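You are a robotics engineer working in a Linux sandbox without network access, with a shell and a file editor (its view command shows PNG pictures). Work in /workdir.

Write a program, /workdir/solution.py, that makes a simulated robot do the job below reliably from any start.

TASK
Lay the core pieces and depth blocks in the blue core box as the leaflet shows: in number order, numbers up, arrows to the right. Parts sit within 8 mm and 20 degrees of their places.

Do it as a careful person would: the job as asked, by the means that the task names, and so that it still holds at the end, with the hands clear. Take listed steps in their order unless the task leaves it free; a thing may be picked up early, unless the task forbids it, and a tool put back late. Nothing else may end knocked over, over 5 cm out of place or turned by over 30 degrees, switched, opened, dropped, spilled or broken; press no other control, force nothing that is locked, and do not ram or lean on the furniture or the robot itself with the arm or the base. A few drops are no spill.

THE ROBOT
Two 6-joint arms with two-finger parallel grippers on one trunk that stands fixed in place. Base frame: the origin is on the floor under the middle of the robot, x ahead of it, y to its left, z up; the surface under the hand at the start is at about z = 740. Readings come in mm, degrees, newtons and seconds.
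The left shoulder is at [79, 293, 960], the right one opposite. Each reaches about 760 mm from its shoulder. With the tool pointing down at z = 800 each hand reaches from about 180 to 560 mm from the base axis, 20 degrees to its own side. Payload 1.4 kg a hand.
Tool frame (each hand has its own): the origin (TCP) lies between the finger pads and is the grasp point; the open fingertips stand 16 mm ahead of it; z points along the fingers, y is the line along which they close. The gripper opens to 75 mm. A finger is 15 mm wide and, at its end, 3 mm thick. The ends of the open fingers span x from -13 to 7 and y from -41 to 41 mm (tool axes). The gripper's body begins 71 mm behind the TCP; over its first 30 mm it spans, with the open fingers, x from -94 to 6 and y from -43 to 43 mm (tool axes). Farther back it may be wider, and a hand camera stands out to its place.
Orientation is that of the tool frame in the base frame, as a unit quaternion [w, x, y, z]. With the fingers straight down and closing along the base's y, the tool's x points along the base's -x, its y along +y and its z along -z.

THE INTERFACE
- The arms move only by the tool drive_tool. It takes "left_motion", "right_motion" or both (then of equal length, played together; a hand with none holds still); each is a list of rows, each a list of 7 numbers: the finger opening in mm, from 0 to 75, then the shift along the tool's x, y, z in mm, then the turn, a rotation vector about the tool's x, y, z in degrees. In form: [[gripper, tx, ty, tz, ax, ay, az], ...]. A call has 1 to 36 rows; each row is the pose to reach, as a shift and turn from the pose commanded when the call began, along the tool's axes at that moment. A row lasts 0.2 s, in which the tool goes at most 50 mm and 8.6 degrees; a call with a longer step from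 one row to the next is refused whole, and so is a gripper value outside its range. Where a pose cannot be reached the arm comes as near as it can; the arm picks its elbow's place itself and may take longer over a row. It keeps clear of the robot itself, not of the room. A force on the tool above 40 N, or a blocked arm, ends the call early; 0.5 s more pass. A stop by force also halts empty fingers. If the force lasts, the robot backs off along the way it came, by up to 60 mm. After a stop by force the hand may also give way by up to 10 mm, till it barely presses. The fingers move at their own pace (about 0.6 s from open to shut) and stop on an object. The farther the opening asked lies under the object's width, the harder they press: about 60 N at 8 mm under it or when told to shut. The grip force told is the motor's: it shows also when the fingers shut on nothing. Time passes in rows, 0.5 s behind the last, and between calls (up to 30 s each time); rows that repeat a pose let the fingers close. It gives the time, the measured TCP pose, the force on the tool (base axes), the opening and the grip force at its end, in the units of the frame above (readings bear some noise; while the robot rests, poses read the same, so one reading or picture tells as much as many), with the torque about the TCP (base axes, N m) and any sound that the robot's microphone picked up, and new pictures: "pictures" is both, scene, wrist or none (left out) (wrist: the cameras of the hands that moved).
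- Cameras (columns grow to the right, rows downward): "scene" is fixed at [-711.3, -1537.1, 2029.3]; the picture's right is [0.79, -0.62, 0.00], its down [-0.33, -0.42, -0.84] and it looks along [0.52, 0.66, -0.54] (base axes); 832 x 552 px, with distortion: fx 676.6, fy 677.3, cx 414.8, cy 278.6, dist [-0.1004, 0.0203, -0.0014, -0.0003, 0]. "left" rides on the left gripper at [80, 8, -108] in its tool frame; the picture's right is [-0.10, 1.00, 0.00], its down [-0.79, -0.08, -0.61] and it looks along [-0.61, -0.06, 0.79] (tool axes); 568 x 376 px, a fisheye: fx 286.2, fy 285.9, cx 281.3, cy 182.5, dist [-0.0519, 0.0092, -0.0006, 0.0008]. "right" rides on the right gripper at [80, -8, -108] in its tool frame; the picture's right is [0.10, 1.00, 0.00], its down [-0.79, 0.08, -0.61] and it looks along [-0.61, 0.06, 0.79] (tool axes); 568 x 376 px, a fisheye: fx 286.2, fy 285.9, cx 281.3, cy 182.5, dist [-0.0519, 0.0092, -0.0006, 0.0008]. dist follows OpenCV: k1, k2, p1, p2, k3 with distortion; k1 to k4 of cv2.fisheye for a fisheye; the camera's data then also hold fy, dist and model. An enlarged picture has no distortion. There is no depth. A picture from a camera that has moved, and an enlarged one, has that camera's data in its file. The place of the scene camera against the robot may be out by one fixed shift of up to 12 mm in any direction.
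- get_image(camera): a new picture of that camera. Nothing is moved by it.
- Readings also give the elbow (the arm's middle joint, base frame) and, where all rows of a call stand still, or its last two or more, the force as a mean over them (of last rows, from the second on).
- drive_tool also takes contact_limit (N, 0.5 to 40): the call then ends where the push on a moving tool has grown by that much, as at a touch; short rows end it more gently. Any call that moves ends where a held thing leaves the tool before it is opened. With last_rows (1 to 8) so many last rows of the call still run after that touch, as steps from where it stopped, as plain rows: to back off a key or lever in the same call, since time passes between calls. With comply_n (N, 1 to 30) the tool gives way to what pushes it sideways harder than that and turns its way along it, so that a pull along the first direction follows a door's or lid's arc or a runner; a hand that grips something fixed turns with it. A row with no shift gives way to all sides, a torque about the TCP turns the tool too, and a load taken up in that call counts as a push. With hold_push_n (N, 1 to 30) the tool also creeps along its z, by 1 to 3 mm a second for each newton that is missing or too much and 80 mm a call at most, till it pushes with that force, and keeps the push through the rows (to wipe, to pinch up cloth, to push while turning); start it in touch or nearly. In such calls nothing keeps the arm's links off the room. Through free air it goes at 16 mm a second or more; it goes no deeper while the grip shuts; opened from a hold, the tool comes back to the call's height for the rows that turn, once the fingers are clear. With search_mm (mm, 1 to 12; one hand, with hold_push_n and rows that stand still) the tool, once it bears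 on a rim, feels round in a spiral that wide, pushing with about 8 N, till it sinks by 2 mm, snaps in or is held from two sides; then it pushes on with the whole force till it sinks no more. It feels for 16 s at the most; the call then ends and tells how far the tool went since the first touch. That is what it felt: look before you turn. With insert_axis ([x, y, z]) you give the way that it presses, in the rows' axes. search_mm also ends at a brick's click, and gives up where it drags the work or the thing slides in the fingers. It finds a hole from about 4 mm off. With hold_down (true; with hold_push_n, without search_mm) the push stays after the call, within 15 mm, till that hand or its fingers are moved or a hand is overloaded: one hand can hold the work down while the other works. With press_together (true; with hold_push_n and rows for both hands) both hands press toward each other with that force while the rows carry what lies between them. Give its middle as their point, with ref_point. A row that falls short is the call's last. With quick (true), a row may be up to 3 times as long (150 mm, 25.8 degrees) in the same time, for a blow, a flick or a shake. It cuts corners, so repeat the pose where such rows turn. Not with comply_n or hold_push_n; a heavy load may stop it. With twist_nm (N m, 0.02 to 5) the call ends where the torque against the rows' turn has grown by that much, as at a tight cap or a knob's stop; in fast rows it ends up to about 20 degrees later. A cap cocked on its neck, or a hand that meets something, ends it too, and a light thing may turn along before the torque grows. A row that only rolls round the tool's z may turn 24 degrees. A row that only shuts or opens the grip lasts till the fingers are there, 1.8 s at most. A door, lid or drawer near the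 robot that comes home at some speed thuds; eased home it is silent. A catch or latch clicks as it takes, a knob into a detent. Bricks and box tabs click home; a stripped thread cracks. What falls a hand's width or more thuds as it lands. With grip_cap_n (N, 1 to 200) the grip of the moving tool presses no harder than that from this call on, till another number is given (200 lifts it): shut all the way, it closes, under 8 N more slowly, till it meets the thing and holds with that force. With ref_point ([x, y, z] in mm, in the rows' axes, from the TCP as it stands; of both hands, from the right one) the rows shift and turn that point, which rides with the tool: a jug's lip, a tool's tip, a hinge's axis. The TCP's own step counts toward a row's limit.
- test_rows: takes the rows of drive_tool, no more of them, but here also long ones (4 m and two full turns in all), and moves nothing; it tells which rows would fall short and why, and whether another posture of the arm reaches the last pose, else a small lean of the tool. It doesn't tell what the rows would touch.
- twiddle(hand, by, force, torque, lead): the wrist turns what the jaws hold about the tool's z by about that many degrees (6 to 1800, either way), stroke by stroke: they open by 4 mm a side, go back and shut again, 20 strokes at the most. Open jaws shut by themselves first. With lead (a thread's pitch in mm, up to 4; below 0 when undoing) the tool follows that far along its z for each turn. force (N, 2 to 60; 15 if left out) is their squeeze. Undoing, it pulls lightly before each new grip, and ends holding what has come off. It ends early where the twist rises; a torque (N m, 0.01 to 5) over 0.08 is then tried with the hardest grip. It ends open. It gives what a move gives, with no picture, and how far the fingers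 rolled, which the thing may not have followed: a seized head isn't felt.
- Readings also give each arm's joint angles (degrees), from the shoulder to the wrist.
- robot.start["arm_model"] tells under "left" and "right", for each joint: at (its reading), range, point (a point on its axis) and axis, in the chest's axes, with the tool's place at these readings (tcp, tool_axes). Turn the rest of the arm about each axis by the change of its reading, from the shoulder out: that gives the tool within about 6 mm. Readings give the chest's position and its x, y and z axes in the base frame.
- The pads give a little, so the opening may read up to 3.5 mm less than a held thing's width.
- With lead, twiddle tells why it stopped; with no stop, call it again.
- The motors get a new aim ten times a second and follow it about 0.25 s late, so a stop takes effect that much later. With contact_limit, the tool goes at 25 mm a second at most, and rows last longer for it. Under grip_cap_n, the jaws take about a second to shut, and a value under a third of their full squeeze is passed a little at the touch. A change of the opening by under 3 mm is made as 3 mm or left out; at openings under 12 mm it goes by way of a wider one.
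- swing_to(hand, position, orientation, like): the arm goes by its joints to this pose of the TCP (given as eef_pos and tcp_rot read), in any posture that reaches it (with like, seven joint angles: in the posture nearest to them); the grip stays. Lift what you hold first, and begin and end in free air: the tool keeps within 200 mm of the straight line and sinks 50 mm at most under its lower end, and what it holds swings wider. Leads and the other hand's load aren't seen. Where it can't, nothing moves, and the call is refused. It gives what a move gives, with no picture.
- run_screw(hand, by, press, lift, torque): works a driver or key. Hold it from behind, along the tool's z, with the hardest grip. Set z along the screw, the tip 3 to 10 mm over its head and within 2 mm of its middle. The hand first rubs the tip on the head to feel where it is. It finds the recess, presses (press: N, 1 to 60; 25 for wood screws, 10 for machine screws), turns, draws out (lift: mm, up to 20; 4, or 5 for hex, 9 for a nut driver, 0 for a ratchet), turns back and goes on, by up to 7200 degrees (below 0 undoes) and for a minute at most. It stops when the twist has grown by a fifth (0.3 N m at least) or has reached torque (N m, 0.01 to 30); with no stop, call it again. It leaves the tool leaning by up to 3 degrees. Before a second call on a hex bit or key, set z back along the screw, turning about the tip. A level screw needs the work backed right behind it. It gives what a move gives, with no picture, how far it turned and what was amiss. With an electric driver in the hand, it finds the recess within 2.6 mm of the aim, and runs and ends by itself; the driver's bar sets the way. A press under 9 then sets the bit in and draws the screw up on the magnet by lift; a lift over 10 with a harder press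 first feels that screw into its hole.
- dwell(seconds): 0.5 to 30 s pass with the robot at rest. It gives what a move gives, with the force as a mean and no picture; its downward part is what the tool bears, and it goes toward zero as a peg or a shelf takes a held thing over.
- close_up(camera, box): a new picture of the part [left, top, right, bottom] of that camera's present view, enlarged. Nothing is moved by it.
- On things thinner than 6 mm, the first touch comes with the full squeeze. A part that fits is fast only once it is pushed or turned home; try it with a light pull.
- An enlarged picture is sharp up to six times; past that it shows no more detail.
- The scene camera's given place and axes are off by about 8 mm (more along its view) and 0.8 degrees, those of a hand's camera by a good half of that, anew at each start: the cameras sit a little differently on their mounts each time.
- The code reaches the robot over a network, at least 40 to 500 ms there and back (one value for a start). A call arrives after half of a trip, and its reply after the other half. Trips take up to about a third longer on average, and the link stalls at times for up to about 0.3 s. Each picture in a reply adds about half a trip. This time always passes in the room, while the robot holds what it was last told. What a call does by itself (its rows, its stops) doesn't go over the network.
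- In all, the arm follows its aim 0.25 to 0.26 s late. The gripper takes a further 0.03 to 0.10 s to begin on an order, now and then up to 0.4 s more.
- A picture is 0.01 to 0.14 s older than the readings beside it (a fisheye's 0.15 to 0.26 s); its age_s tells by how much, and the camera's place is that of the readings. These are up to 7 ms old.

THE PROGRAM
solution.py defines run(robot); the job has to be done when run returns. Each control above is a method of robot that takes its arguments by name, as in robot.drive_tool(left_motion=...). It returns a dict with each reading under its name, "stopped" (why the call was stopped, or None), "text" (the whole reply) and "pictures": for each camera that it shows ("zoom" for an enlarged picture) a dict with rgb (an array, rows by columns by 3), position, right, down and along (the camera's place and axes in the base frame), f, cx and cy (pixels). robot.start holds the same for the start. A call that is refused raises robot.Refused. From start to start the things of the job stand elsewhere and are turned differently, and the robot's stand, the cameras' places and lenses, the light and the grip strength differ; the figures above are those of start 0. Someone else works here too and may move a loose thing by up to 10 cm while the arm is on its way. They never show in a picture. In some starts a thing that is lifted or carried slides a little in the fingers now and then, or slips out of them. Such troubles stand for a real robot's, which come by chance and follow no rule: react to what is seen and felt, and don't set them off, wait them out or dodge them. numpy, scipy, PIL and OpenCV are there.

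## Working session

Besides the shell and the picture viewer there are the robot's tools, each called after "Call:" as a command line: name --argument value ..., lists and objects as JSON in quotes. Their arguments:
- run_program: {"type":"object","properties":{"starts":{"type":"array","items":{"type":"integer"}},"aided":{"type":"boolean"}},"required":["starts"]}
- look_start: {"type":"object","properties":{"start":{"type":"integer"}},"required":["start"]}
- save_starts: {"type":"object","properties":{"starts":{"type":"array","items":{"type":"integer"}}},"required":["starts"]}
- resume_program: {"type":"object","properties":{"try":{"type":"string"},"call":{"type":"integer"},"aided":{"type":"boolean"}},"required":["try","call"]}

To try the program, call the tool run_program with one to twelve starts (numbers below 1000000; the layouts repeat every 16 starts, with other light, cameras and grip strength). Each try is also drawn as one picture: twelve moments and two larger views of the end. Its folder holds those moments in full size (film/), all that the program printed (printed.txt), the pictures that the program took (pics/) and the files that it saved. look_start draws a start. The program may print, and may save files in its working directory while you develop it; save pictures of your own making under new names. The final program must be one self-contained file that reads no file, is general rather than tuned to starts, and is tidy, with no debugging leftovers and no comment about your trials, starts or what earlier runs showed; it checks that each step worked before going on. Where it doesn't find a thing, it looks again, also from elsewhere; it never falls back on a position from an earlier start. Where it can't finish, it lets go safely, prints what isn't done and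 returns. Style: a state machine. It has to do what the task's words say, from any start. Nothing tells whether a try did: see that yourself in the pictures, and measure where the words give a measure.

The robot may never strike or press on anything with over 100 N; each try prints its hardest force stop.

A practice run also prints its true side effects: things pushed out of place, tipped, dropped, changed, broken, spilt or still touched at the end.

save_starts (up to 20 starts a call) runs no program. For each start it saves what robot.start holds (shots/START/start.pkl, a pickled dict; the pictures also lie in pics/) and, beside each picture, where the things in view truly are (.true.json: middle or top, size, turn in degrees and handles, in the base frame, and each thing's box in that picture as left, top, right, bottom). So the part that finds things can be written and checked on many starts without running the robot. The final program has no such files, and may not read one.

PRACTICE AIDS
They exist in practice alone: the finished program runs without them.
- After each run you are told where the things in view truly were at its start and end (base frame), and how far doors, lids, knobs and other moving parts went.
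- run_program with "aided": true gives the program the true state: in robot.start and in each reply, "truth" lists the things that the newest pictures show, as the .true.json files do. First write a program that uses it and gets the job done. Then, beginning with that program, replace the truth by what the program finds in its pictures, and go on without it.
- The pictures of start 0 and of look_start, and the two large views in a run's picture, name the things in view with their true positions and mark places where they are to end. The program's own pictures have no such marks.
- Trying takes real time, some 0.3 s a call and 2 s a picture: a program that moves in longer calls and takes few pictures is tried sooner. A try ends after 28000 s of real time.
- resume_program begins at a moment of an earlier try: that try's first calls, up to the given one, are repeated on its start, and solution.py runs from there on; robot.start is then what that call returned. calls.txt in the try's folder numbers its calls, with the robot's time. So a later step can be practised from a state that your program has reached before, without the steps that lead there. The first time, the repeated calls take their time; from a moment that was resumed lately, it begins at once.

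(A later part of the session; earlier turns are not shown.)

```bash
cd /workdir; ls; ls src dev; wc -l src/*.py; cat build.sh; cat dev/map.py
```

```text
build.sh
dev
pics
runs
shots
solution.py
src
start0
dev:
D.pkl
T6.pkl
T7_0.pkl
T7_14.pkl
T7_3.pkl
b1.py
c1.py
c2.py
c3.py
c4.py
c5.py
c6.py
c7.py
c8.py
col.pkl
col1.py
d1.py
d2.py
d3.py
d4.py
d5.py
d6.py
d7.py
disc.pkl
drop.py
dv.py
e1.py
e2.py
e3.py
e4.py
e5.py
ed.py
f1.py
f2.py
g1.pkl
g1b.pkl
g2_0.pkl
g2_14.pkl
g2_3.pkl
g3_0.pkl
g3_14.pkl
g3_3.pkl
h1.py
h2.py
h3.py
h4.py
h5.py
h6.py
hook.py
kin.py
lg.py
m1.py
m2.py
m3.py
map.py
marks.png
mont.py
old_held.py
pA.py
pB.py
plan.png
probe.py
rd.py
rp.py
s1.py
s2.py
s3.py
s4.py
s5.py
s6.py
stop.py
t1.py
t2.py
t3.py
t3b.py
t4.py
t5.py
tr.sh
vis0.py

src:
1_head.py
2_geometry.py
3_things.py
4_arm.py
5_view.py
6_world.py
7_parts.py
8_plan.py
9_job.py
   80 src/1_head.py
  144 src/2_geometry.py
  142 src/3_things.py
  188 src/4_arm.py
  196 src/5_view.py
  225 src/6_world.py
  286 src/7_parts.py
  278 src/8_plan.py
  448 src/9_job.py
 1987 total
#!/bin/bash
# build.sh [extra dev files...]
cd /workdir; cat src/[0-9]*.py "$@" > solution.py

def run(robot):
    import json, re
    job = Job(robot); arm = job.arms[1]; job.park(job.arms[0]); arm.travel(pose((380, -330, 880)) @ DOWN, 900); out = []
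    S = arm.chain.points[0]; _print(arm.chain.points.round().tolist())
    o = arm.chain.forward(arm.chain.solve(arm.reading))
    for az, z, h in product((-60, -30, 0, 30, 55), (775, 830, 860, 900, 960), (0, 30, 60, 90, -30, -60, -90)):
        d = np.array([np.cos(np.radians(az)), np.sin(np.radians(az)), 0]); rs = np.arange(260, 80, -5)
        T = [pose(np.r_[S[:2], z] + r * d) @ turned(z=az + h) @ DOWN for r in rs]
        r = robot.test_rows(right_motion=[[50] + twist(inv(o) @ t).tolist() for t in T])
        out.append((az, z, h, r['text']))
    json.dump(out, open('map.json', 'w')); _print(out[0][3][:600]); _print({k: v for k, v in r.items() if k not in ('text', 'pictures')})
```

```bash
cd /workdir; cat src/1_head.py src/2_geometry.py src/3_things.py
```

```text
"""Lay the core pieces and depth blocks in the core box, as the leaflet shows.

The hand cameras find the box, the two trays and every part by fitting their edges and
reading the numbers. The same pictures teach the program how far each arm is from where
it is read. A state machine (class Job) then moves one part at a time, by way of a free
channel where one hand cannot do it in one go, and looks after every step.

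Lengths are in mm and angles in degrees. A pose is a 4 x 4 matrix. In the frame of the
box, a tray or a part, x runs along the channels (the way of the arrows) and z is up.
"""
from dataclasses import dataclass
from enum import Enum, auto
from itertools import product
from operator import itemgetter

import cv2
import numpy as np
from numpy.linalg import inv, norm
from scipy.spatial.transform import Rotation

TABLE = 740.0
RADIUS = 21.0
BLOCK_TOP = 23.0
BLOCK_SECTION = ((-21, -11), (-11, -21), (11, -21), (21, -11), (21, BLOCK_TOP), (-21, BLOCK_TOP))
RIGHTWARD = -90.0
ROWS = (71.6, 3.6, -64.4)

# The leaflet, in its order: mark, material, row, place along the row, length, end slants.
LEAFLET = (
    ("12.0", "green", 0, -153.5, 24.0, 0, 0),
    ("1", "sandstone", 0, -108.4, 61.2, 0, 0.44),
    ("2", "sandstone", 0, -31.4, 86.0, 0.44, -0.29),
    ("3", "sandstone", 0, 49.9, 69.2, -0.29, 0.37),
    ("4", "mudstone", 0, 126.4, 77.9, 0.37, 0),
    ("5", "mudstone", 1, -123.8, 82.7, 0, -0.44),
    ("6", "mudstone", 1, -50.8, 57.1, -0.44, 0),
    ("12.4", "yellow", 1, -7.5, 24.0, 0, 0),
    ("7", "limestone", 1, 52.8, 91.3, 0, 0.32),
    ("8", "limestone", 1, 133.2, 64.3, 0.32, 0),
    ("9", "limestone", 2, -129.2, 72.3, 0, -0.37),
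    ("10", "shale", 2, -60.8, 59.1, -0.37, 0),
    ("12.7", "orange", 2, -16.5, 24.0, 0, 0),
    ("11", "shale", 2, 40.2, 85.0, 0, 0.49),
    ("12", "shale", 2, 112.2, 52.9, 0.49, 0),
    ("12.9", "pink", 2, 153.5, 24.0, 0, 0),
)

# Pen strokes of the handwriting, for characters 21.5 high, and the arrow on a core piece.
STROKES = {
    "0": "9.5,9 1,0 0,-6.5 6,-8 13.5,-4 9.5,8.5",
    "1": "1.5,8 3,2.5 0,-8.5",
    "2": "1.5,7.5 8.5,8.5 13,5 0,-8.5 15.5,-6.5",
    "3": "0,7 13,8.5 3.5,1 11.5,-2 11,-7 1,-8.5",
    "4": "0,5.5 2,0 11,1.5; 8.5,8.5 5.5,-8",
    "5": "15,6.5 3,7.5 0,3 9.5,-3 8.5,-8 0.5,-7.5",
    "6": "8,9 3,3 0,-7 3,-9 11,-5 9,-1 3.5,-4.5",
    "7": "0,8 9,7.5 10,2 4.5,-8; 1.5,-2 13.5,-0.5",
    "8": "6.5,7.5 2.5,8.5 0,4 7,-5.5 4.5,-9 0.5,-6.5 1.5,-2 11,5 11,8",
    "9": "9.5,3 0,1.5 0,5 6,9 9,6 6.5,-8",
    ".": "-4,-8 -3.5,-8.5",
}
ARROW = np.array([(2.7, -1.2), (12.2, -1.2), (12.2, -6.8), (21.1, 0), (12.2, 6.8), (12.2, 1.2), (2.7, 1.2)])

# Colours against that of the table: log(red / green), log(blue / green), log brightness.
COLOURS = {
    "table": (0, 0, 0),
    "box": (-0.17, 0.47, -0.3),
    "tray": (0.14, 0.09, 0.05),
    "sandstone": (0.34, -0.22, -0.3),
    "mudstone": (0.58, 0, -0.6),
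    "limestone": (0.2, 0, 0.3),
    "shale": (0.13, 0.16, -0.6),
    "green": (-0.42, -0.34, -0.25),
    "yellow": (0.35, -0.77, 0.15),
    "orange": (0.69, -0.45, -0.3),
    "pink": (0.6, 0.24, 0.3),
}
WHITE_INK_ON = ("mudstone", "shale")


# ---------------------------------------------------------------------------- geometry


def pose(shift=(0, 0, 0), turn=(0, 0, 0)):
    """The pose, or array of poses, with these shifts and rotation vectors."""
    shift, turn = np.broadcast_arrays(np.asarray(shift, float), np.asarray(turn, float))
    result = np.zeros(shift.shape[:-1] + (4, 4))
    matrices = Rotation.from_rotvec(np.radians(turn).reshape(-1, 3)).as_matrix()
    result[..., :3, :3] = matrices.reshape(shift.shape + (3,))
    result[..., :3, 3] = shift
    result[..., 3, 3] = 1
    return result


def turned(x=0, y=0, z=0):
    return pose(turn=(x, y, z))


def shifted(x=0, y=0, z=0):
    return pose((x, y, z))


def frame(axes, origin):
    """The pose with these (nearly square) x, y and z axes."""
    result = pose(origin)
    result[:3, :3] = Rotation.from_matrix(np.transpose(axes)).as_matrix()
    return result


def twist(transform):
    """Shift and rotation vector of one pose."""
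    return np.r_[transform[:3, 3], Rotation.from_matrix(transform[:3, :3]).as_rotvec(degrees=True)]


def difference(new, old):
    """Shift and rotation vector, in base axes, from one pose to another."""
    return np.r_[new[:3, 3] - old[:3, 3], twist(new @ inv(old))[3:]]


def apply(transform, points):
    return points @ transform[..., :3, :3].swapaxes(-1, -2) + transform[..., :3, 3][..., None, :]


def local(transform, point):
    return (point - transform[:3, 3]) @ transform[:3, :3]


def unit(vectors):
    return vectors / np.maximum(norm(vectors, axis=-1, keepdims=True), 1e-9)


def dot(a, b):
    return (a * b).sum(-1)


def angle_about(axis, a, b):
    return np.degrees(np.arctan2(dot(np.cross(a, b), axis), dot(a, b) - dot(a, axis) * dot(b, axis)))


def grid(*ranges):
    return np.stack(np.meshgrid(*ranges), -1)


def spaced(a, b, step):
    """Points at about that step on the line from a to b."""
    count = max(1, round(norm(b - a) / step))
    return a + (b - a) * ((np.arange(count) + 0.5) / count)[:, None]


class Prism:
    """A convex (y, z) section drawn along x between two upright, maybe slanted, end faces."""

    def __init__(self, section, start, end, slants=(0, 0), step=5):
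        section = np.array(section, float)
        count = len(section)
        self.ends = [np.c_[x + slant * section[:, 0], section] for x, slant in zip((start, end), slants)]
        first, last = self.ends
        sides = np.roll(section, -1, 0) - section
        self.normals = unit(np.vstack([np.c_[np.zeros(count), sides[:, 1], -sides[:, 0]],
                                       (-1, slants[0], 0), (1, -slants[1], 0)]))
        self.offsets = dot(self.normals, np.vstack([first, first[0], last[0]]))
        points, tangents, faces = [], [], []
        for i in range(count):
            j = (i + 1) % count
            for a, b, pair in ((first[i], last[i], ((i - 1) % count, i)),
                               (first[i], first[j], (i, count)), (last[i], last[j], (i, count + 1))):
                line = spaced(a, b, step)
                points.extend(line)
                tangents.extend([unit(b - a)] * len(line))
                faces.extend([pair] * len(line))
        self.points, self.tangents, self.faces = np.array(points), np.array(tangents), np.array(faces)
        self.sharp = dot(self.normals[self.faces[:, 0]], self.normals[self.faces[:, 1]]) < 0.9

    def edges(self, eye):
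        """Points and directions of the outline and of the sharp edges that face the eye."""
        facing = (self.normals @ eye > self.offsets)[self.faces]
        shown = (facing[:, 0] != facing[:, 1]) | (facing[:, 0] & self.sharp)
        return self.points[shown], self.tangents[shown]

    def hides(self, eye, points, grow):
        speed = self.normals @ (points - eye).T
        crossing = (self.offsets + grow - self.normals @ eye)[:, None] / np.where(abs(speed) < 1e-9, 1e-9, speed)
        enters = np.where(speed < -1e-9, crossing, 0).max(0)
        leaves = np.where(speed < -1e-9, 1, crossing).min(0)
        return enters < np.minimum(leaves, 1)

    def distance(self, points):
        return (self.normals @ points.T - self.offsets[:, None]).max(0)


class Body:
    """A rigid thing made of prisms; its pose is None while it is not known."""

    pose = None

    def __init__(self, prisms):
        self.prisms = prisms
        self.corners = np.vstack([ring for prism in prisms for ring in prism.ends])
        self.low, self.high = self.corners.min(0), self.corners.max(0)
        self.size = norm(self.corners, axis=1).max()

    def edges(self, eye):
        """Points and directions, in the body's frame, of edges seen from an eye in that frame."""
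        points, tangents = zip(*(prism.edges(eye) for prism in self.prisms))
        return np.vstack(points), np.vstack(tangents)

    def hides(self, eye, points, grow=0.0):
        """Which of the points the body hides from the eye."""
        eye, points = local(self.pose, eye), local(self.pose, points)
        hidden = norm(np.cross(unit(points - eye), eye), axis=1) < self.size + 2 * abs(grow)
        if hidden.any():
            hidden[hidden] = np.any([prism.hides(eye, points[hidden], grow) for prism in self.prisms], 0)
        return hidden

    def distance(self, points, far=12.0):
        """How far the points lie outside the body, up to far."""
        points = local(self.pose, points)
        near = ((points > self.low - far) & (points < self.high + far)).all(-1)
        result = np.full(near.shape, far)
        if near.any():
            result[near] = np.min([prism.distance(points[near]) for prism in self.prisms], 0).clip(max=far)
        return result


# ------------------------------------------------------------------------------ things


def slab(x0, x1, y0, y1, height):
    return Prism([(y0, 0), (y1, 0), (y1, height), (y0, height)], x0, x1)


class Holder(Body):
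    """The box or a tray: walls round V-shaped channels."""

    def __init__(self, colour, channels, half_length, floor, walls):
        self.colour, self.channels, self.half_length = colour, channels, half_length
        self.seat = floor + RADIUS
        first, last = min(channels) - 34, max(channels) + 34
        ribs = [Prism([(max(y - 22, first), floor), (min(y + 22, last), floor),
                       (min(y + 8.15, last), floor + 14.1), (max(y - 8.15, first), floor + 14.1)],
                      -half_length, half_length) for y in np.arange(first, last + 1, 68)]
        bottom = slab(-half_length - 1, half_length + 1, first - 1, last + 1, floor)
        super().__init__(walls + ribs + [bottom])

    def seat_pose(self, channel, along):
        """The pose of a part that lies in this channel with its number up."""
        return self.pose @ shifted(along, channel, self.seat)


def core_box():
    walls = [slab(-179.5, 179.5, -111, -97.7, 23.5), slab(-179.5, 179.5, 106, 111, 60),
             slab(-179.5, -167.8, -97.7, 106, 35), slab(167.8, 179.5, -97.7, 106, 35)]
    return Holder("box", ROWS, 167.8, 8.3, walls)


def tray():
    walls = [slab(-124.8, 124.8, -138.7, -136, 17.6), slab(-124.8, 124.8, 136, 138.7, 17.6),
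             slab(-124.8, -122.1, -136, 136, 17.6), slab(122.1, 124.8, -136, 136, 17.6)]
    return Holder("tray", (102, 34, -34, -102), 122.1, 4.0, walls)


def written(text, width):
    """The text's strokes, centred and shrunk to that width, and the breadth of the pen."""
    strokes, cursor = [], 0.0
    for character in text:
        glyph = [np.array([point.split(",") for point in stroke.split()], float) + (cursor, 0)
                 for stroke in STROKES[character].split(";")]
        strokes += glyph
        cursor = np.vstack(glyph)[:, 0].max() + 7
    span = cursor - 7
    scale = min(1.0, width / (span + 4.6))
    return [(stroke - (span / 2, 0)) * scale for stroke in strokes], 4.6 * scale


class Part(Body):
    """A core piece or a depth block. Its origin is the middle of its axis."""

    def __init__(self, mark, material, row, along, length, *slants):
        self.mark, self.material, self.row, self.along, self.length = mark, material, row, along, length
        self.is_block = "." in mark
        self.name = f"depth block {mark}" if self.is_block else f"core piece {mark}"
        self.holder = None
        self.rest = None
        self.last_seen = None
        self.sighted_in = None
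        self.guessed = False
        angles = np.radians(np.arange(0, 360, 10))
        section = BLOCK_SECTION if self.is_block else RADIUS * np.c_[np.cos(angles), np.sin(angles)]
        super().__init__([Prism(section, -length / 2, length / 2, slants, step=3)])
        self.surface, self.areas = self.patches()
        self.arrow = ARROW * (min(1.0, length / 59.5), 1)
        self.template = self.draw_mark()

    @property
    def pose(self):
        return self.rest if self.holder is None else self.holder.pose @ self.rest

    @property
    def known(self):
        """Whether the part has a pose that rests on more than its shape."""
        return self.rest is not None and not self.guessed

    def put(self, where, holder=None):
        """Note where the part is, in which holder it is seated, or (None) that it is lost."""
        self.holder = holder
        self.rest = where if holder is None else inv(holder.pose) @ where

    def skin(self, flat):
        """The points of the marked surface at these (along, across) places."""
        along, across = flat[..., 0], flat[..., 1]
        if self.is_block:
            return np.stack([along, across, np.full_like(along, BLOCK_TOP)], -1)
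        return np.stack([along, RADIUS * np.sin(across / RADIUS), RADIUS * np.cos(across / RADIUS)], -1)

    def patches(self):
        """Points spread over the surface, each with its outward area vector."""
        prism = self.prisms[0]
        first, last = (ring[::1 if self.is_block else 2] for ring in prism.ends)
        points, areas = [], []
        for i in range(len(first)):
            side = first[i] - first[i - 1]
            lines = list(zip(spaced(first[i - 1], first[i], 7), spaced(last[i - 1], last[i], 7)))
            for a, b in lines:
                strip = spaced(a, b, 6)
                points.extend(strip)
                areas.extend([np.cross(side, b - a) / len(lines) / len(strip)] * len(strip))
        for ring, normal in zip(prism.ends, prism.normals[-2:]):
            y, z = grid(np.arange(-18, 19, 6.0), np.arange(-18, 19, 6.0)).reshape(-1, 2).T
            face = np.c_[(normal @ ring[0] - normal[1] * y) / normal[0], y, z]
            face = face[prism.distance(face) < 0.1]
            points.extend(face)
            areas.extend([36 * normal / abs(normal[0])] * len(face))
        return np.array(points), np.array(areas)

    def draw_mark(self):
        """The mark as brightness on the unrolled skin, two pixels to the mm."""
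        half = np.array((9, 18) if self.is_block else (24, 13))
        canvas = np.zeros(half[::-1] * 20, np.float32)

        def pixels(points):
            return np.round((points + half) * 10 - 0.5).astype(np.int32)

        if self.is_block:
            strokes, pen = written(self.mark, 29.5)
            strokes = [stroke[:, ::-1] * (-1, 1) - (1, 0) for stroke in strokes]
        else:
            squeeze = self.arrow[0, 0] / ARROW[0, 0]
            strokes, pen = written(self.mark, 21 * squeeze)
            strokes = [stroke - (9.8 * squeeze, 0) for stroke in strokes]
            cv2.fillPoly(canvas, [pixels(self.arrow)], 1)
        cv2.polylines(canvas, [pixels(stroke) for stroke in strokes], False, 1, round(pen * 10))
        canvas = cv2.resize(canvas, None, fx=0.2, fy=0.2, interpolation=cv2.INTER_AREA)
        return cv2.GaussianBlur(canvas, (0, 0), 1) * (1 if self.material in WHITE_INK_ON else -1)

    def edges(self, eye, with_mark=False):
        points, tangents = super().edges(eye)
        if self.is_block or not with_mark:
            return points, tangents
        sides = list(zip(self.arrow, np.roll(self.arrow, 1, 0)))
        flat = np.vstack([spaced(a, b, 1.5) for a, b in sides])
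        ahead = np.vstack([spaced(a, b, 1.5) + unit(b - a) * 0.1 for a, b in sides])
        arrow = self.skin(flat)
        facing = dot(unit(arrow * (0, 1, 1)), unit(eye - arrow)) > 0.3
        return np.vstack([points, arrow[facing]]), np.vstack([tangents, unit(self.skin(ahead) - arrow)[facing]])
```

```bash
cd /workdir; cat src/4_arm.py
```

```text
# -------------------------------------------------------------------------------- arms

JOINTS = [0, 1, 3, 4, 5, 6]
DOWN = turned(y=180)
FINGERTIP = (6.3, 1.58, 13.5)
PAD = 10.0
# With a straighter elbow than this, the joints' friction reads as a large force.
LEAST_BEND = 18.0
# One finger, with y counted from its pad, and the palm and the camera behind it (tool axes).
FINGER = np.array([(6.5, 0, 15), (6.5, 3, 15), (-5.5, 0, 15), (-5.5, 3, 15),
                   (9, 0, -60), (9, 21, -60), (-58, 0, -60), (-58, 21, -60)], float)
PALM = grid((-94, 8), (-44, 44), (-68, -90)).reshape(-1, 3)
CAMERA_BODY = grid((55, 105), (-30, 30), (-85, -115)).reshape(-1, 3)


class Chain:
    """The joints of one arm; both directions work on whole arrays."""

    def __init__(self, start, side):
        model = start["arm_model"][side]
        chest = frame(start["chest axes"], start["chest position"])
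        self.rest = np.array(model["at"], float)[JOINTS]
        self.limits = np.array(model["range"], float)[JOINTS]
        self.points = apply(chest, np.array(model["point"], float)[JOINTS])
        self.axes = unit(np.array(model["axis"], float)[JOINTS] @ chest[:3, :3].T)
        self.tool = chest @ frame(model["tool_axes"], model["tcp"])
        self.wrist = self.points[5] + self.axes[5] * (self.axes[5] @ (self.points[4] - self.points[5]))
        self.upper, self.fore = np.diff(self.points[1:4], axis=0)
        self.bend = angle_about(self.axes[1], self.upper, self.fore)
        self.limits[2, 0] = self.rest[2] - self.bend + LEAST_BEND

    def hinge(self, joint, angle):
        turn = pose(turn=np.multiply.outer(angle, self.axes[joint]))
        turn[..., :3, 3] = self.points[joint] - turn[..., :3, :3] @ self.points[joint]
        return turn

    def forward(self, angles):
        tool = self.tool
        for joint in reversed(range(6)):
            tool = self.hinge(joint, angles[..., joint] - self.rest[joint]) @ tool
        return tool

    def solve(self, tool):
        """Joint angles with the elbow up; out of reach, the elbow comes out straight."""
        base, pitch, _, _, swing, roll = self.axes
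        motion = tool @ inv(self.tool)
        wrist = motion[..., :3, :3] @ self.wrist + motion[..., :3, 3]
        q1 = angle_about(base, self.wrist - self.points[0], wrist - self.points[0])
        motion = self.hinge(0, -q1) @ motion
        pointing = motion[..., :3, :3] @ roll
        total = angle_about(pitch, np.cross(pitch, roll), np.cross(pitch, pointing))
        rest = self.hinge(1, -total)[..., :3, :3] @ motion[..., :3, :3]
        q5 = angle_about(swing, roll, rest @ roll)
        q6 = angle_about(roll, swing, self.hinge(4, -q5)[..., :3, :3] @ rest @ swing)
        span = (motion[..., :3, :3] @ self.wrist + motion[..., :3, 3] - self.points[1]
                - self.hinge(1, total)[..., :3, :3] @ (self.wrist - self.points[3]))
        upper, fore = norm(self.upper), norm(self.fore)
        cosine = (dot(span, span) - upper ** 2 - fore ** 2) / (2 * upper * fore)
        q3 = np.degrees(np.arccos(cosine.clip(-1, 1))) - self.bend
        q2 = angle_about(pitch, self.upper + self.hinge(2, q3)[..., :3, :3] @ self.fore, span)
        return (np.stack([q1, q2, q3, total - q2 - q3, q5, q6], -1) + self.rest + 180) % 360 - 180

    def eased(self, angles):
        """The angles with the elbow bent enough: the tool keeps its attitude, but may fall a little short."""
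        lack = (self.limits[2, 0] - angles[..., 2]).clip(0)
        return angles + np.multiply.outer(lack, (0, -0.5, 1, -0.5, 0, 0))

    def margin(self, angles):
        """How far the joint nearest to a limit stays from it."""
        return np.minimum(angles - self.limits[:, 0], self.limits[:, 1] - angles).min(-1)


class Arm:
    """One arm. Its methods take true tool poses and undo the arm's error.

    The error has 17 numbers: six joint offsets, shift and lean of the shoulder, and
    shift and turn of the camera on its mount.
    """

    ERROR_MEAN = np.r_[0, 1, np.zeros(8), -1, np.zeros(6)]
    ERROR_SPREAD = np.array([1.5, 1.5, 1.5, 3, 2.5, 2.5, 12, 8, 6, 0.3, 0.3, 4, 4, 6, 0.6, 0.6, 0.6])

    def __init__(self, robot, side):
        self.robot, self.side = robot, side
        self.sign = 1 if side == "left" else -1
        self.chain = Chain(robot.start, side)
        self.mount = frame([(-0.097 * self.sign, 0.995, 0), (-0.787, -0.077 * self.sign, -0.612),
                            (-0.609, -0.06 * self.sign, 0.791)], (79.8, 7.8 * self.sign, -107.5))
        self.error = self.ERROR_MEAN.copy()
        self.drift = np.eye(4)
        self.reply = robot.start
        self.opening = 75.0
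        self.knows_fingers = False

    @property
    def gap(self):
        return self.reply[self.side + "_finger_gap"]

    @property
    def reading(self):
        w, x, y, z = self.reply[self.side + "_tcp_rot"]
        return frame(Rotation.from_quat((x, y, z, w)).as_matrix().T, self.reply[self.side + "_eef_pos"])

    @property
    def tool(self):
        """The true pose of the tool."""
        return self.drift @ self.tool_at(self.chain.solve(self.reading), self.error)

    def fingertips(self):
        tip = np.array(FINGERTIP) + (0, self.gap / 2, 0)
        return np.array([tip * (1, -1, 1), tip])

    def shoulder(self, error):
        pivot = self.chain.points[0]
        return pose(pivot + error[6:9], (error[9], error[10], 0)) @ pose(-pivot)

    def tool_at(self, angles, error):
        return self.shoulder(error) @ self.chain.forward(angles + error[:6])

    def camera_mount(self, error):
        return self.mount @ pose(error[11:14], error[14:17])

    def angles_for(self, tools):
        """The joint readings at which the tool truly has these poses."""
        return self.chain.solve(inv(self.shoulder(self.error)) @ tools) - self.error[:6]

    def follow(self, tools, **options):
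        """Drive through the poses, one a row. Tells whether nothing stopped the arm."""
        readings = self.chain.forward(self.chain.eased(self.angles_for(inv(self.drift) @ np.array(tools))))
        origin = self.chain.forward(self.chain.solve(self.reading))
        for first in range(0, len(readings), 36):
            batch = readings[first:first + 36]
            rows = [[self.opening] + twist(inv(origin) @ reading).tolist() for reading in batch]
            self.reply = self.robot.drive_tool(**{self.side + "_motion": rows}, **options)
            if self.reply["stopped"]:
                return False
            origin = batch[-1]
        return True

    def move(self, *waypoints, step=15.0, **options):
        """Go in straight lines through the waypoints."""
        rows, here = [], self.tool
        for waypoint in waypoints:
            change = twist(inv(here) @ waypoint)
            count = int(max(norm(change[:3]) / step, norm(change[3:]) / 4)) + 1
            shares = np.linspace(0, 1, count + 1)[1:, None]
            rows.extend(here @ pose(shares * change[:3], shares * change[3:]))
            here = waypoint
        return self.follow(rows + [here], **options)

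    def settle(self, target, tolerance=1.0, **options):
        """Take up what the soft joints have left between the tool and the target."""
        for _ in range(3):
            miss = difference(target, self.tool)
            if norm(miss[:3]) < tolerance and norm(miss[3:]) < tolerance:
                break
            if not self.move(target, **options):
                return False
        return True

    def travel(self, target, height):
        """Rise to that height, cross over to the target, and come down on it."""
        here = self.tool
        start, end = (shifted(z=max(0.0, height - tool[2, 3])) @ tool for tool in (here, target))
        first, last = self.angles_for(np.array([start, end]))
        count = int(max(norm(end[:3, 3] - start[:3, 3]) / 22, abs(last - first).max() / 5,
                        abs(last - first).sum() / 7)) + 2
        shares = (1 - np.cos(np.linspace(0, np.pi, count + 1)[1:, None])) / 4
        shares += np.linspace(0, 0.5, count + 1)[1:, None]
        crossing = self.tool_at(first + shares * (last - first), self.error)
        # It is the wrist that goes in a straight line, so the way is in reach if both its ends are.
        wrist = local(self.chain.tool, self.chain.wrist)
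        crossing[:, :3, 3] = start[:3, 3] + shares * (end[:3, 3] - start[:3, 3])
        swerve = (start[:3, :3] + shares[..., None] * (end[:3, :3] - start[:3, :3]) - crossing[:, :3, :3]) @ wrist
        crossing[:, :2, 3] += swerve[:, :2]
        rise = [shifted(z=z) @ here for z in np.arange(0, start[2, 3] - here[2, 3], 15)[1:]]
        fall = [shifted(z=-z) @ end for z in np.arange(0, end[2, 3] - target[2, 3], 12)[1:]]
        self.drift = np.eye(4)
        return self.follow(rise + [start] + list(crossing) + fall + [target, target])

    def set_fingers(self, opening):
        self.opening = float(opening)
        self.reply = self.robot.drive_tool(**{self.side + "_motion": [[self.opening] + [0.0] * 6] * 3})

    def picture(self, box):
        return self.robot.close_up(camera=self.side, box=box)["pictures"]["zoom"]
```

```bash
cd /workdir; cat src/8_plan.py
```

```text
# ---------------------------------------------------------------------------- planning

HOVER = 55.0
RELEASE_PLAY = 3.0
EXTRA_MOVE = 2.5
SLACK = 3.0
TRUNK_FRONT = 168.0
ROLLS = np.array([0.0, 4, -4, 8, -8])


def hand_points(gap):
    """Points on the fingers, the palm and the camera, in the tool's frame."""
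    shares = np.array([0, 0.06, 0.13, 0.22, 0.33, 0.46, 0.62, 0.8, 1])[:, None, None]
    tip, root = (np.vstack([end, (end[1] + end[3]) / 2]) for end in (FINGER[:4], FINGER[4:]))
    finger = (tip + shares * (root - tip)).reshape(-1, 3) + (0, gap / 2, 0)
    return np.vstack([finger, finger * (1, -1, 1), PALM, CAMERA_BODY])


def lean_of(poses):
    """The angle of the poses' z axes against the upright."""
    return np.degrees(np.arccos(poses[..., 2, 2].clip(-1, 1)))


def roll_of(where):
    """How far a lying part is rolled about its axis from having its number up."""
    return np.degrees(np.arctan2(where[2, 1], where[2, 2]))


@dataclass
class Grips:
    """Ways to hold a part: tool poses in its frame, its width between the pads, and a cost for each."""

    tools: np.ndarray
    widths: np.ndarray
    costs: np.ndarray

    def only(self, chosen):
        return Grips(self.tools[chosen], self.widths[chosen], self.costs[chosen])


@dataclass
class Move:
    """One part from where it is to a channel, in the grip of one arm."""

    cost: float
    arm: Arm
    grip: np.ndarray
    width: float
    holder: Holder
    place: np.ndarray
    final: bool

    @property
    def target(self):
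        return self.holder.pose @ self.place

    @property
    def grips(self):
        return Grips(self.grip[None], np.array([self.width]), np.zeros(1))


@dataclass
class Berth:
    """Where a part comes down beside its neighbour, where it passes the end wall, and where it is let go."""

    entry: np.ndarray
    passage: np.ndarray
    final: np.ndarray


class Planner:
    """Chooses the arm, the grip and, where one move is not enough, a channel to rest the part in."""

    def __init__(self, site, parts):
        self.site, self.parts = site, parts
        self.shunned = []
        self.failures = {arm: [] for arm in site.arms}

    def others(self, part):
        return [other for other in self.parts if other is not part and other.pose is not None]

    def home(self, part):
        """Where the part is laid: a little to the left, so that the last of its row has room."""
        row = [other for other in self.parts if other.row == part.row]
        leftward = 1.5 if part in (row[0], row[-1]) else 3.0
        return self.site.box.seat_pose(ROWS[part.row], part.along - leftward)

    def homes(self, part):
        """The poses in which the part may be laid, a core piece also a little rolled, and a cost for each."""
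        rolls = ROLLS[:1] if part.is_block else ROLLS
        return self.home(part) @ pose(turn=np.outer(rolls, (1, 0, 0))), (rolls / 4) ** 2

    def room(self, part, poses, holder):
        """By pose, how far the part stays from the left and right end walls and, coming down, from other parts."""
        points = apply(poses, np.vstack([part.corners[::2], part.surface[::4]]))
        along = local(holder.pose, points)[..., 0]
        between = np.full(len(poses), 12.0)
        for other, lift in product(self.others(part), (0, 20, 40)):
            between = np.minimum(between, other.distance(points + (0, 0, lift)).min(-1))
        return np.array([holder.half_length + along.min(-1), holder.half_length - along.max(-1), between])

    def berth(self, part, target, holder, final):
        """How the part gets down to the target, or None if there is no room."""
        offsets = np.arange(-8, 16.1, 0.25)
        poses = pose(offsets[:, None] * holder.pose[:3, 0]) @ target
        left, right, between = self.room(part, poses, holder)
        room = np.min([left, between] if final else [left, right, between], 0)
        entry = (np.minimum(room, 8.5) - 0.05 * abs(offsets)).argmax()
        if room[entry] < 3.5:
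            return None
        if not final:
            return Berth(poses[entry], poses[entry], poses[entry])
        return Berth(poses[entry], poses[min(entry, np.nonzero(right > 6.3)[0][-1])], target)

    def touching(self, part, where):
        """The other parts that the part would touch or nearly so, coming down to that pose; deepest first."""
        points = np.vstack([apply(shifted(z=lift) @ where, part.surface) for lift in (0, 20, 40)])
        overlaps = {other: (9 - other.distance(points, 9.0)).sum() for other in self.others(part)}
        return sorted((other for other in overlaps if overlaps[other] > 0), key=overlaps.get, reverse=True)

    def grips(self, part, where, wide):
        """The ways to take the part from above as it lies; wide adds those that turn it far over."""
        up = where[2, :3]
        if part.is_block:
            kinds = [(closing, width, cost) for closing, width, cost in (((0, 1, 0), 42, 0), ((1, 0, 0), 24, 0.7))
                     if abs(up @ closing) < 0.65 and (wide or width == 42)]
            centre, leans, sinks = (0, 0, 9), (0,), (0, -3)
            tilts = (0, 8, -8, 16, -16, 24, -24) + (32, -32, 40, -40, 47, -47) * wide
        else:
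            kinds = [(np.cross(up, (1, 0, 0)), 42, 0)]
            centre, leans, sinks = (0, 0, 0), (0, 4, -4, 8, -8, 12, -12) + (20, -20, 30, -30) * wide, (0, -1.5)
            tilts = (0, 8, -8, 16, -16, 24, -24)
        tools, widths, costs = [], [], []
        for closing, width, cost in kinds:
            level = frame(unit(np.array([np.cross(closing, up), closing, np.cross(np.cross(closing, up), closing)])),
                          centre)
            lean, flip, tilt, sink = np.array(list(product(leans, (0, 180), tilts, sinks)), float).T[..., None]
            tools.extend(level @ pose(turn=lean * (1, 0, 0)) @ pose(turn=flip * (0, 0, 1))
                         @ pose(turn=tilt * (0, 1, 0)) @ DOWN @ pose((sink - PAD) * (0, 0, 1)))
            widths.extend([width] * len(sink))
            costs.extend(cost + 0.4 * (sink[:, 0] < 0))
        return Grips(np.reshape(tools, (-1, 4, 4)), np.array(widths, float), np.array(costs))

    def clearance(self, part, tools, gap):
        """How far the hand stays from everything but the part."""
        points = apply(tools, hand_points(gap))
        clearance = np.minimum(points[..., 2] - TABLE, points[..., 0] - TRUNK_FRONT).min(-1)
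        for body in self.site.found + self.others(part):
            clearance = np.minimum(clearance, body.distance(points, 5.0).min(-1) - 2 * isinstance(body, Part))
        return clearance

    def headroom(self, part, tool, width):
        """How far above that pose the fingers had better open, so as not to bear on the holder."""
        lifts = np.arange(0, 4.1, 0.5)
        clearance = self.clearance(part, pose(np.outer(lifts, (0, 0, 1))) @ tool, width + 2 * RELEASE_PLAY)
        return lifts[(np.minimum(clearance, 0.5) - 0.3 * lifts).argmax()]

    def strain(self, arm, tools, slack):
        """A cost for coming near the ends of the joints, at the poses or above them, or near a pose that failed."""
        angles = arm.angles_for(np.stack([tools, shifted(z=35 if slack else 80) @ tools]))
        margin = arm.chain.margin(angles).min(0)
        stretch = (55 - angles[..., 2].min(0)).clip(0) / 25
        costs = ((12 - margin).clip(0) / 9) ** 2 + stretch ** 2
        for failure in self.failures[arm]:
            costs += 6 * np.exp(-(((tools - failure) / (0.25, 0.25, 0.25, 25)) ** 2).sum((-1, -2)))
        return np.where(margin > 2 - slack, costs, np.inf)

    def costs(self, part, poses, grips, slack=0.0):
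        """The cost, by arm, pose and grip, of having the hand round the part there; slack eases the limits."""
        tools = poses[:, None] @ grips.tools
        lean = 180 - lean_of(tools)
        costs = np.full((2,) + lean.shape, np.inf)
        upright = lean < 50
        costs[:, upright] = [self.strain(arm, tools[upright], slack) + 0.7 * (lean[upright] / 20) ** 2
                             for arm in self.site.arms]
        for width in set(grips.widths):
            chosen = np.isfinite(costs).any(0) & (grips.widths == width)
            clearance = self.clearance(part, tools[chosen], width + 2 * RELEASE_PLAY)
            costs[:, chosen] += np.where(clearance > -3.5 - slack, ((1.5 - clearance).clip(0) / 2) ** 2, np.inf)
        return costs

    def adapt(self, part, move):
        """Suit the move to the grip as it has turned out, by the least roll. Tells whether it can still be made."""
        places = (self.homes(part)[0] if move.final else move.target @ pose(turn=np.outer(ROLLS[:3], (1, 0, 0))))
        places = np.vstack([[move.target], places])
        possible = np.isfinite(self.costs(part, places, move.grips, SLACK)[self.site.arms.index(move.arm), :, 0])
        move.place = inv(move.holder.pose) @ places[possible.argmax()]
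        return possible.any()

    def free_places(self, part):
        """Stretches of channel, other than its own place, in which the part could rest, either way round."""
        holders, poses = [], []
        for holder in self.site.found:
            reach = holder.half_length - part.size - 6
            seats = np.array([holder.seat_pose(channel, along) @ turn for channel in holder.channels
                              for along in np.linspace(-reach, reach, 9) for turn in (np.eye(4), HALF_TURN)])
            seats = seats[self.room(part, seats, holder).min(0) > 7]
            for point in self.shunned:
                seats = seats[norm(seats[:, :3, 3] - point, axis=1) > 50]
            away = norm(seats[:, :3, 3] - self.home(part)[:3, 3], axis=1) > 20
            seats = seats[away | (seats[:, :3, 0] @ self.site.box.pose[:3, 0] < 0)]
            holders.extend([holder] * len(seats))
            poses.extend(seats)
        return holders, np.reshape(poses, (-1, 4, 4))

    def onward_costs(self, part, places, penalties):
        """What it costs to get the part home from each of the places, in one move or two."""
        grips = self.grips(part, np.eye(4), False)
        grips = grips.only(grips.costs == 0)
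        there = self.costs(part, places, grips)
        once = (there + self.costs(part, self.home(part)[None], grips)).min((0, 2)) + EXTRA_MOVE + penalties
        by_grip = (there + once[:, None]).min(1, keepdims=True)
        return np.minimum(once, (there + by_grip).min((0, 2)) + EXTRA_MOVE)

    def attitudes(self, part, where):
        """How the part may be set down on its way to lying number up, and what is then left to do."""
        if lean_of(where) < 12:
            return [(np.eye(4), 0.0)]
        if part.is_block:
            choices = [(shifted(z=drop) @ turned(roll), abs(roll) / 6 + drop / 6)
                       for roll in range(-30, 31, 15) if abs(roll) < lean_of(where) - 5 for drop in (0, 6)]
            choices += [(shifted(z=4) @ turned(y=pitch), 3.0) for pitch in (14, -14)]
            return choices + [(shifted(z=3) @ turned(y=pitch), 18.0) for pitch in (90, -90) if lean_of(where) > 110]
        roll = roll_of(where)
        rolls = {np.sign(roll) * max(0, abs(roll) - step) for step in (0, 12, 18, 24, 30, 36, 44, 52, 60)}
        # Off the channel's middle, the lower of two leaning fingers has more room.
        return [(shifted(0, aside, abs(aside) / 3) @ turned(rest), abs(rest) / 4 + abs(aside) / 8)
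                for rest in rolls for aside in (0, 4.5, -4.5)]

    def plan(self, part, where, homeward=True, held=None, slack=0.0):
        """The next move for the part, or None. If it is held, the arm and the grip are given."""
        arms, box = self.site.arms, self.site.box
        if held is None:
            grips = self.grips(part, where, bool(lean_of(where) > 12 or slack))
            taking = self.costs(part, where[None], grips, slack)[:, 0] + grips.costs
        else:
            grips = held.grips
            taking = np.array([[0 if arm is held.arm else np.inf] for arm in arms])
        possible = np.isfinite(taking).any(0)
        grips, taking = grips.only(possible), taking[:, None, possible]
        if not possible.any():
            return None

        def cheapest(holders, poses, left_to_do, final):
            costs = taking + self.costs(part, poses, grips, slack) + np.reshape(left_to_do, (-1, 1))
            arm, place, grip = np.unravel_index(costs.argmin(), costs.shape)
            return Move(costs.min(), arms[arm], grips.tools[grip], grips.widths[grip], holders[place],
                        inv(holders[place].pose) @ poses[place], final)

        moves = [cheapest([box] * len(ROLLS), *self.homes(part), True)] if homeward else []
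        if not moves or moves[0].cost > EXTRA_MOVE:
            holders, places = self.free_places(part)
            if homeward and part.holder is not None and lean_of(where) > 12:
                holders.append(part.holder)
                places = np.vstack([places, [where @ turned(-roll_of(where))]])
            penalties = np.array([30 * (holder is box and not homeward) for holder in holders])
            onward = self.onward_costs(part, places, penalties).clip(max=60)
            distances = norm(places[:, :3, 3] - where[:3, 3], axis=1)
            onward += distances / 1000 - (distances < 1)
            for attitude, left_to_do in self.attitudes(part, where):
                moves.append(cheapest(holders, places @ attitude, onward + left_to_do, False))
        best = min(moves, key=lambda move: move.cost)
        return best if np.isfinite(best.cost) else None

    def viewpoint(self, arm, point, distance, headings, slope=8):
        """A tool pose from which the camera looks down on the point, that far ahead of the tool's axis."""
        heading, pitch, roll = np.array(list(product(headings, range(-36, 37, 6), range(-30, 31, 6))), float).T
        tools = (pose(turn=np.outer(heading, (0, 0, 1))) @ DOWN
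                 @ pose(turn=np.outer(pitch, (0, 1, 0))) @ pose(turn=np.outer(roll, (1, 0, 0))))
        rays = tools[:, :3, :3] @ turned(y=-slope)[:3, 2]
        tools[:, :3, 3] = point - distance * rays - tools[:, :3, :3] @ arm.mount[:3, 3]
        lowest = apply(tools, hand_points(75))[..., 2].min(-1)
        margin = arm.chain.margin(arm.angles_for(tools))
        costs = norm(rays[:, :2], axis=1) + (180 - lean_of(tools)) / 90 + (12 - margin).clip(0) / 50
        costs[(margin < 3) | (lowest < TABLE + 75)] = np.inf
        return tools[costs.argmin()], costs.min()
```

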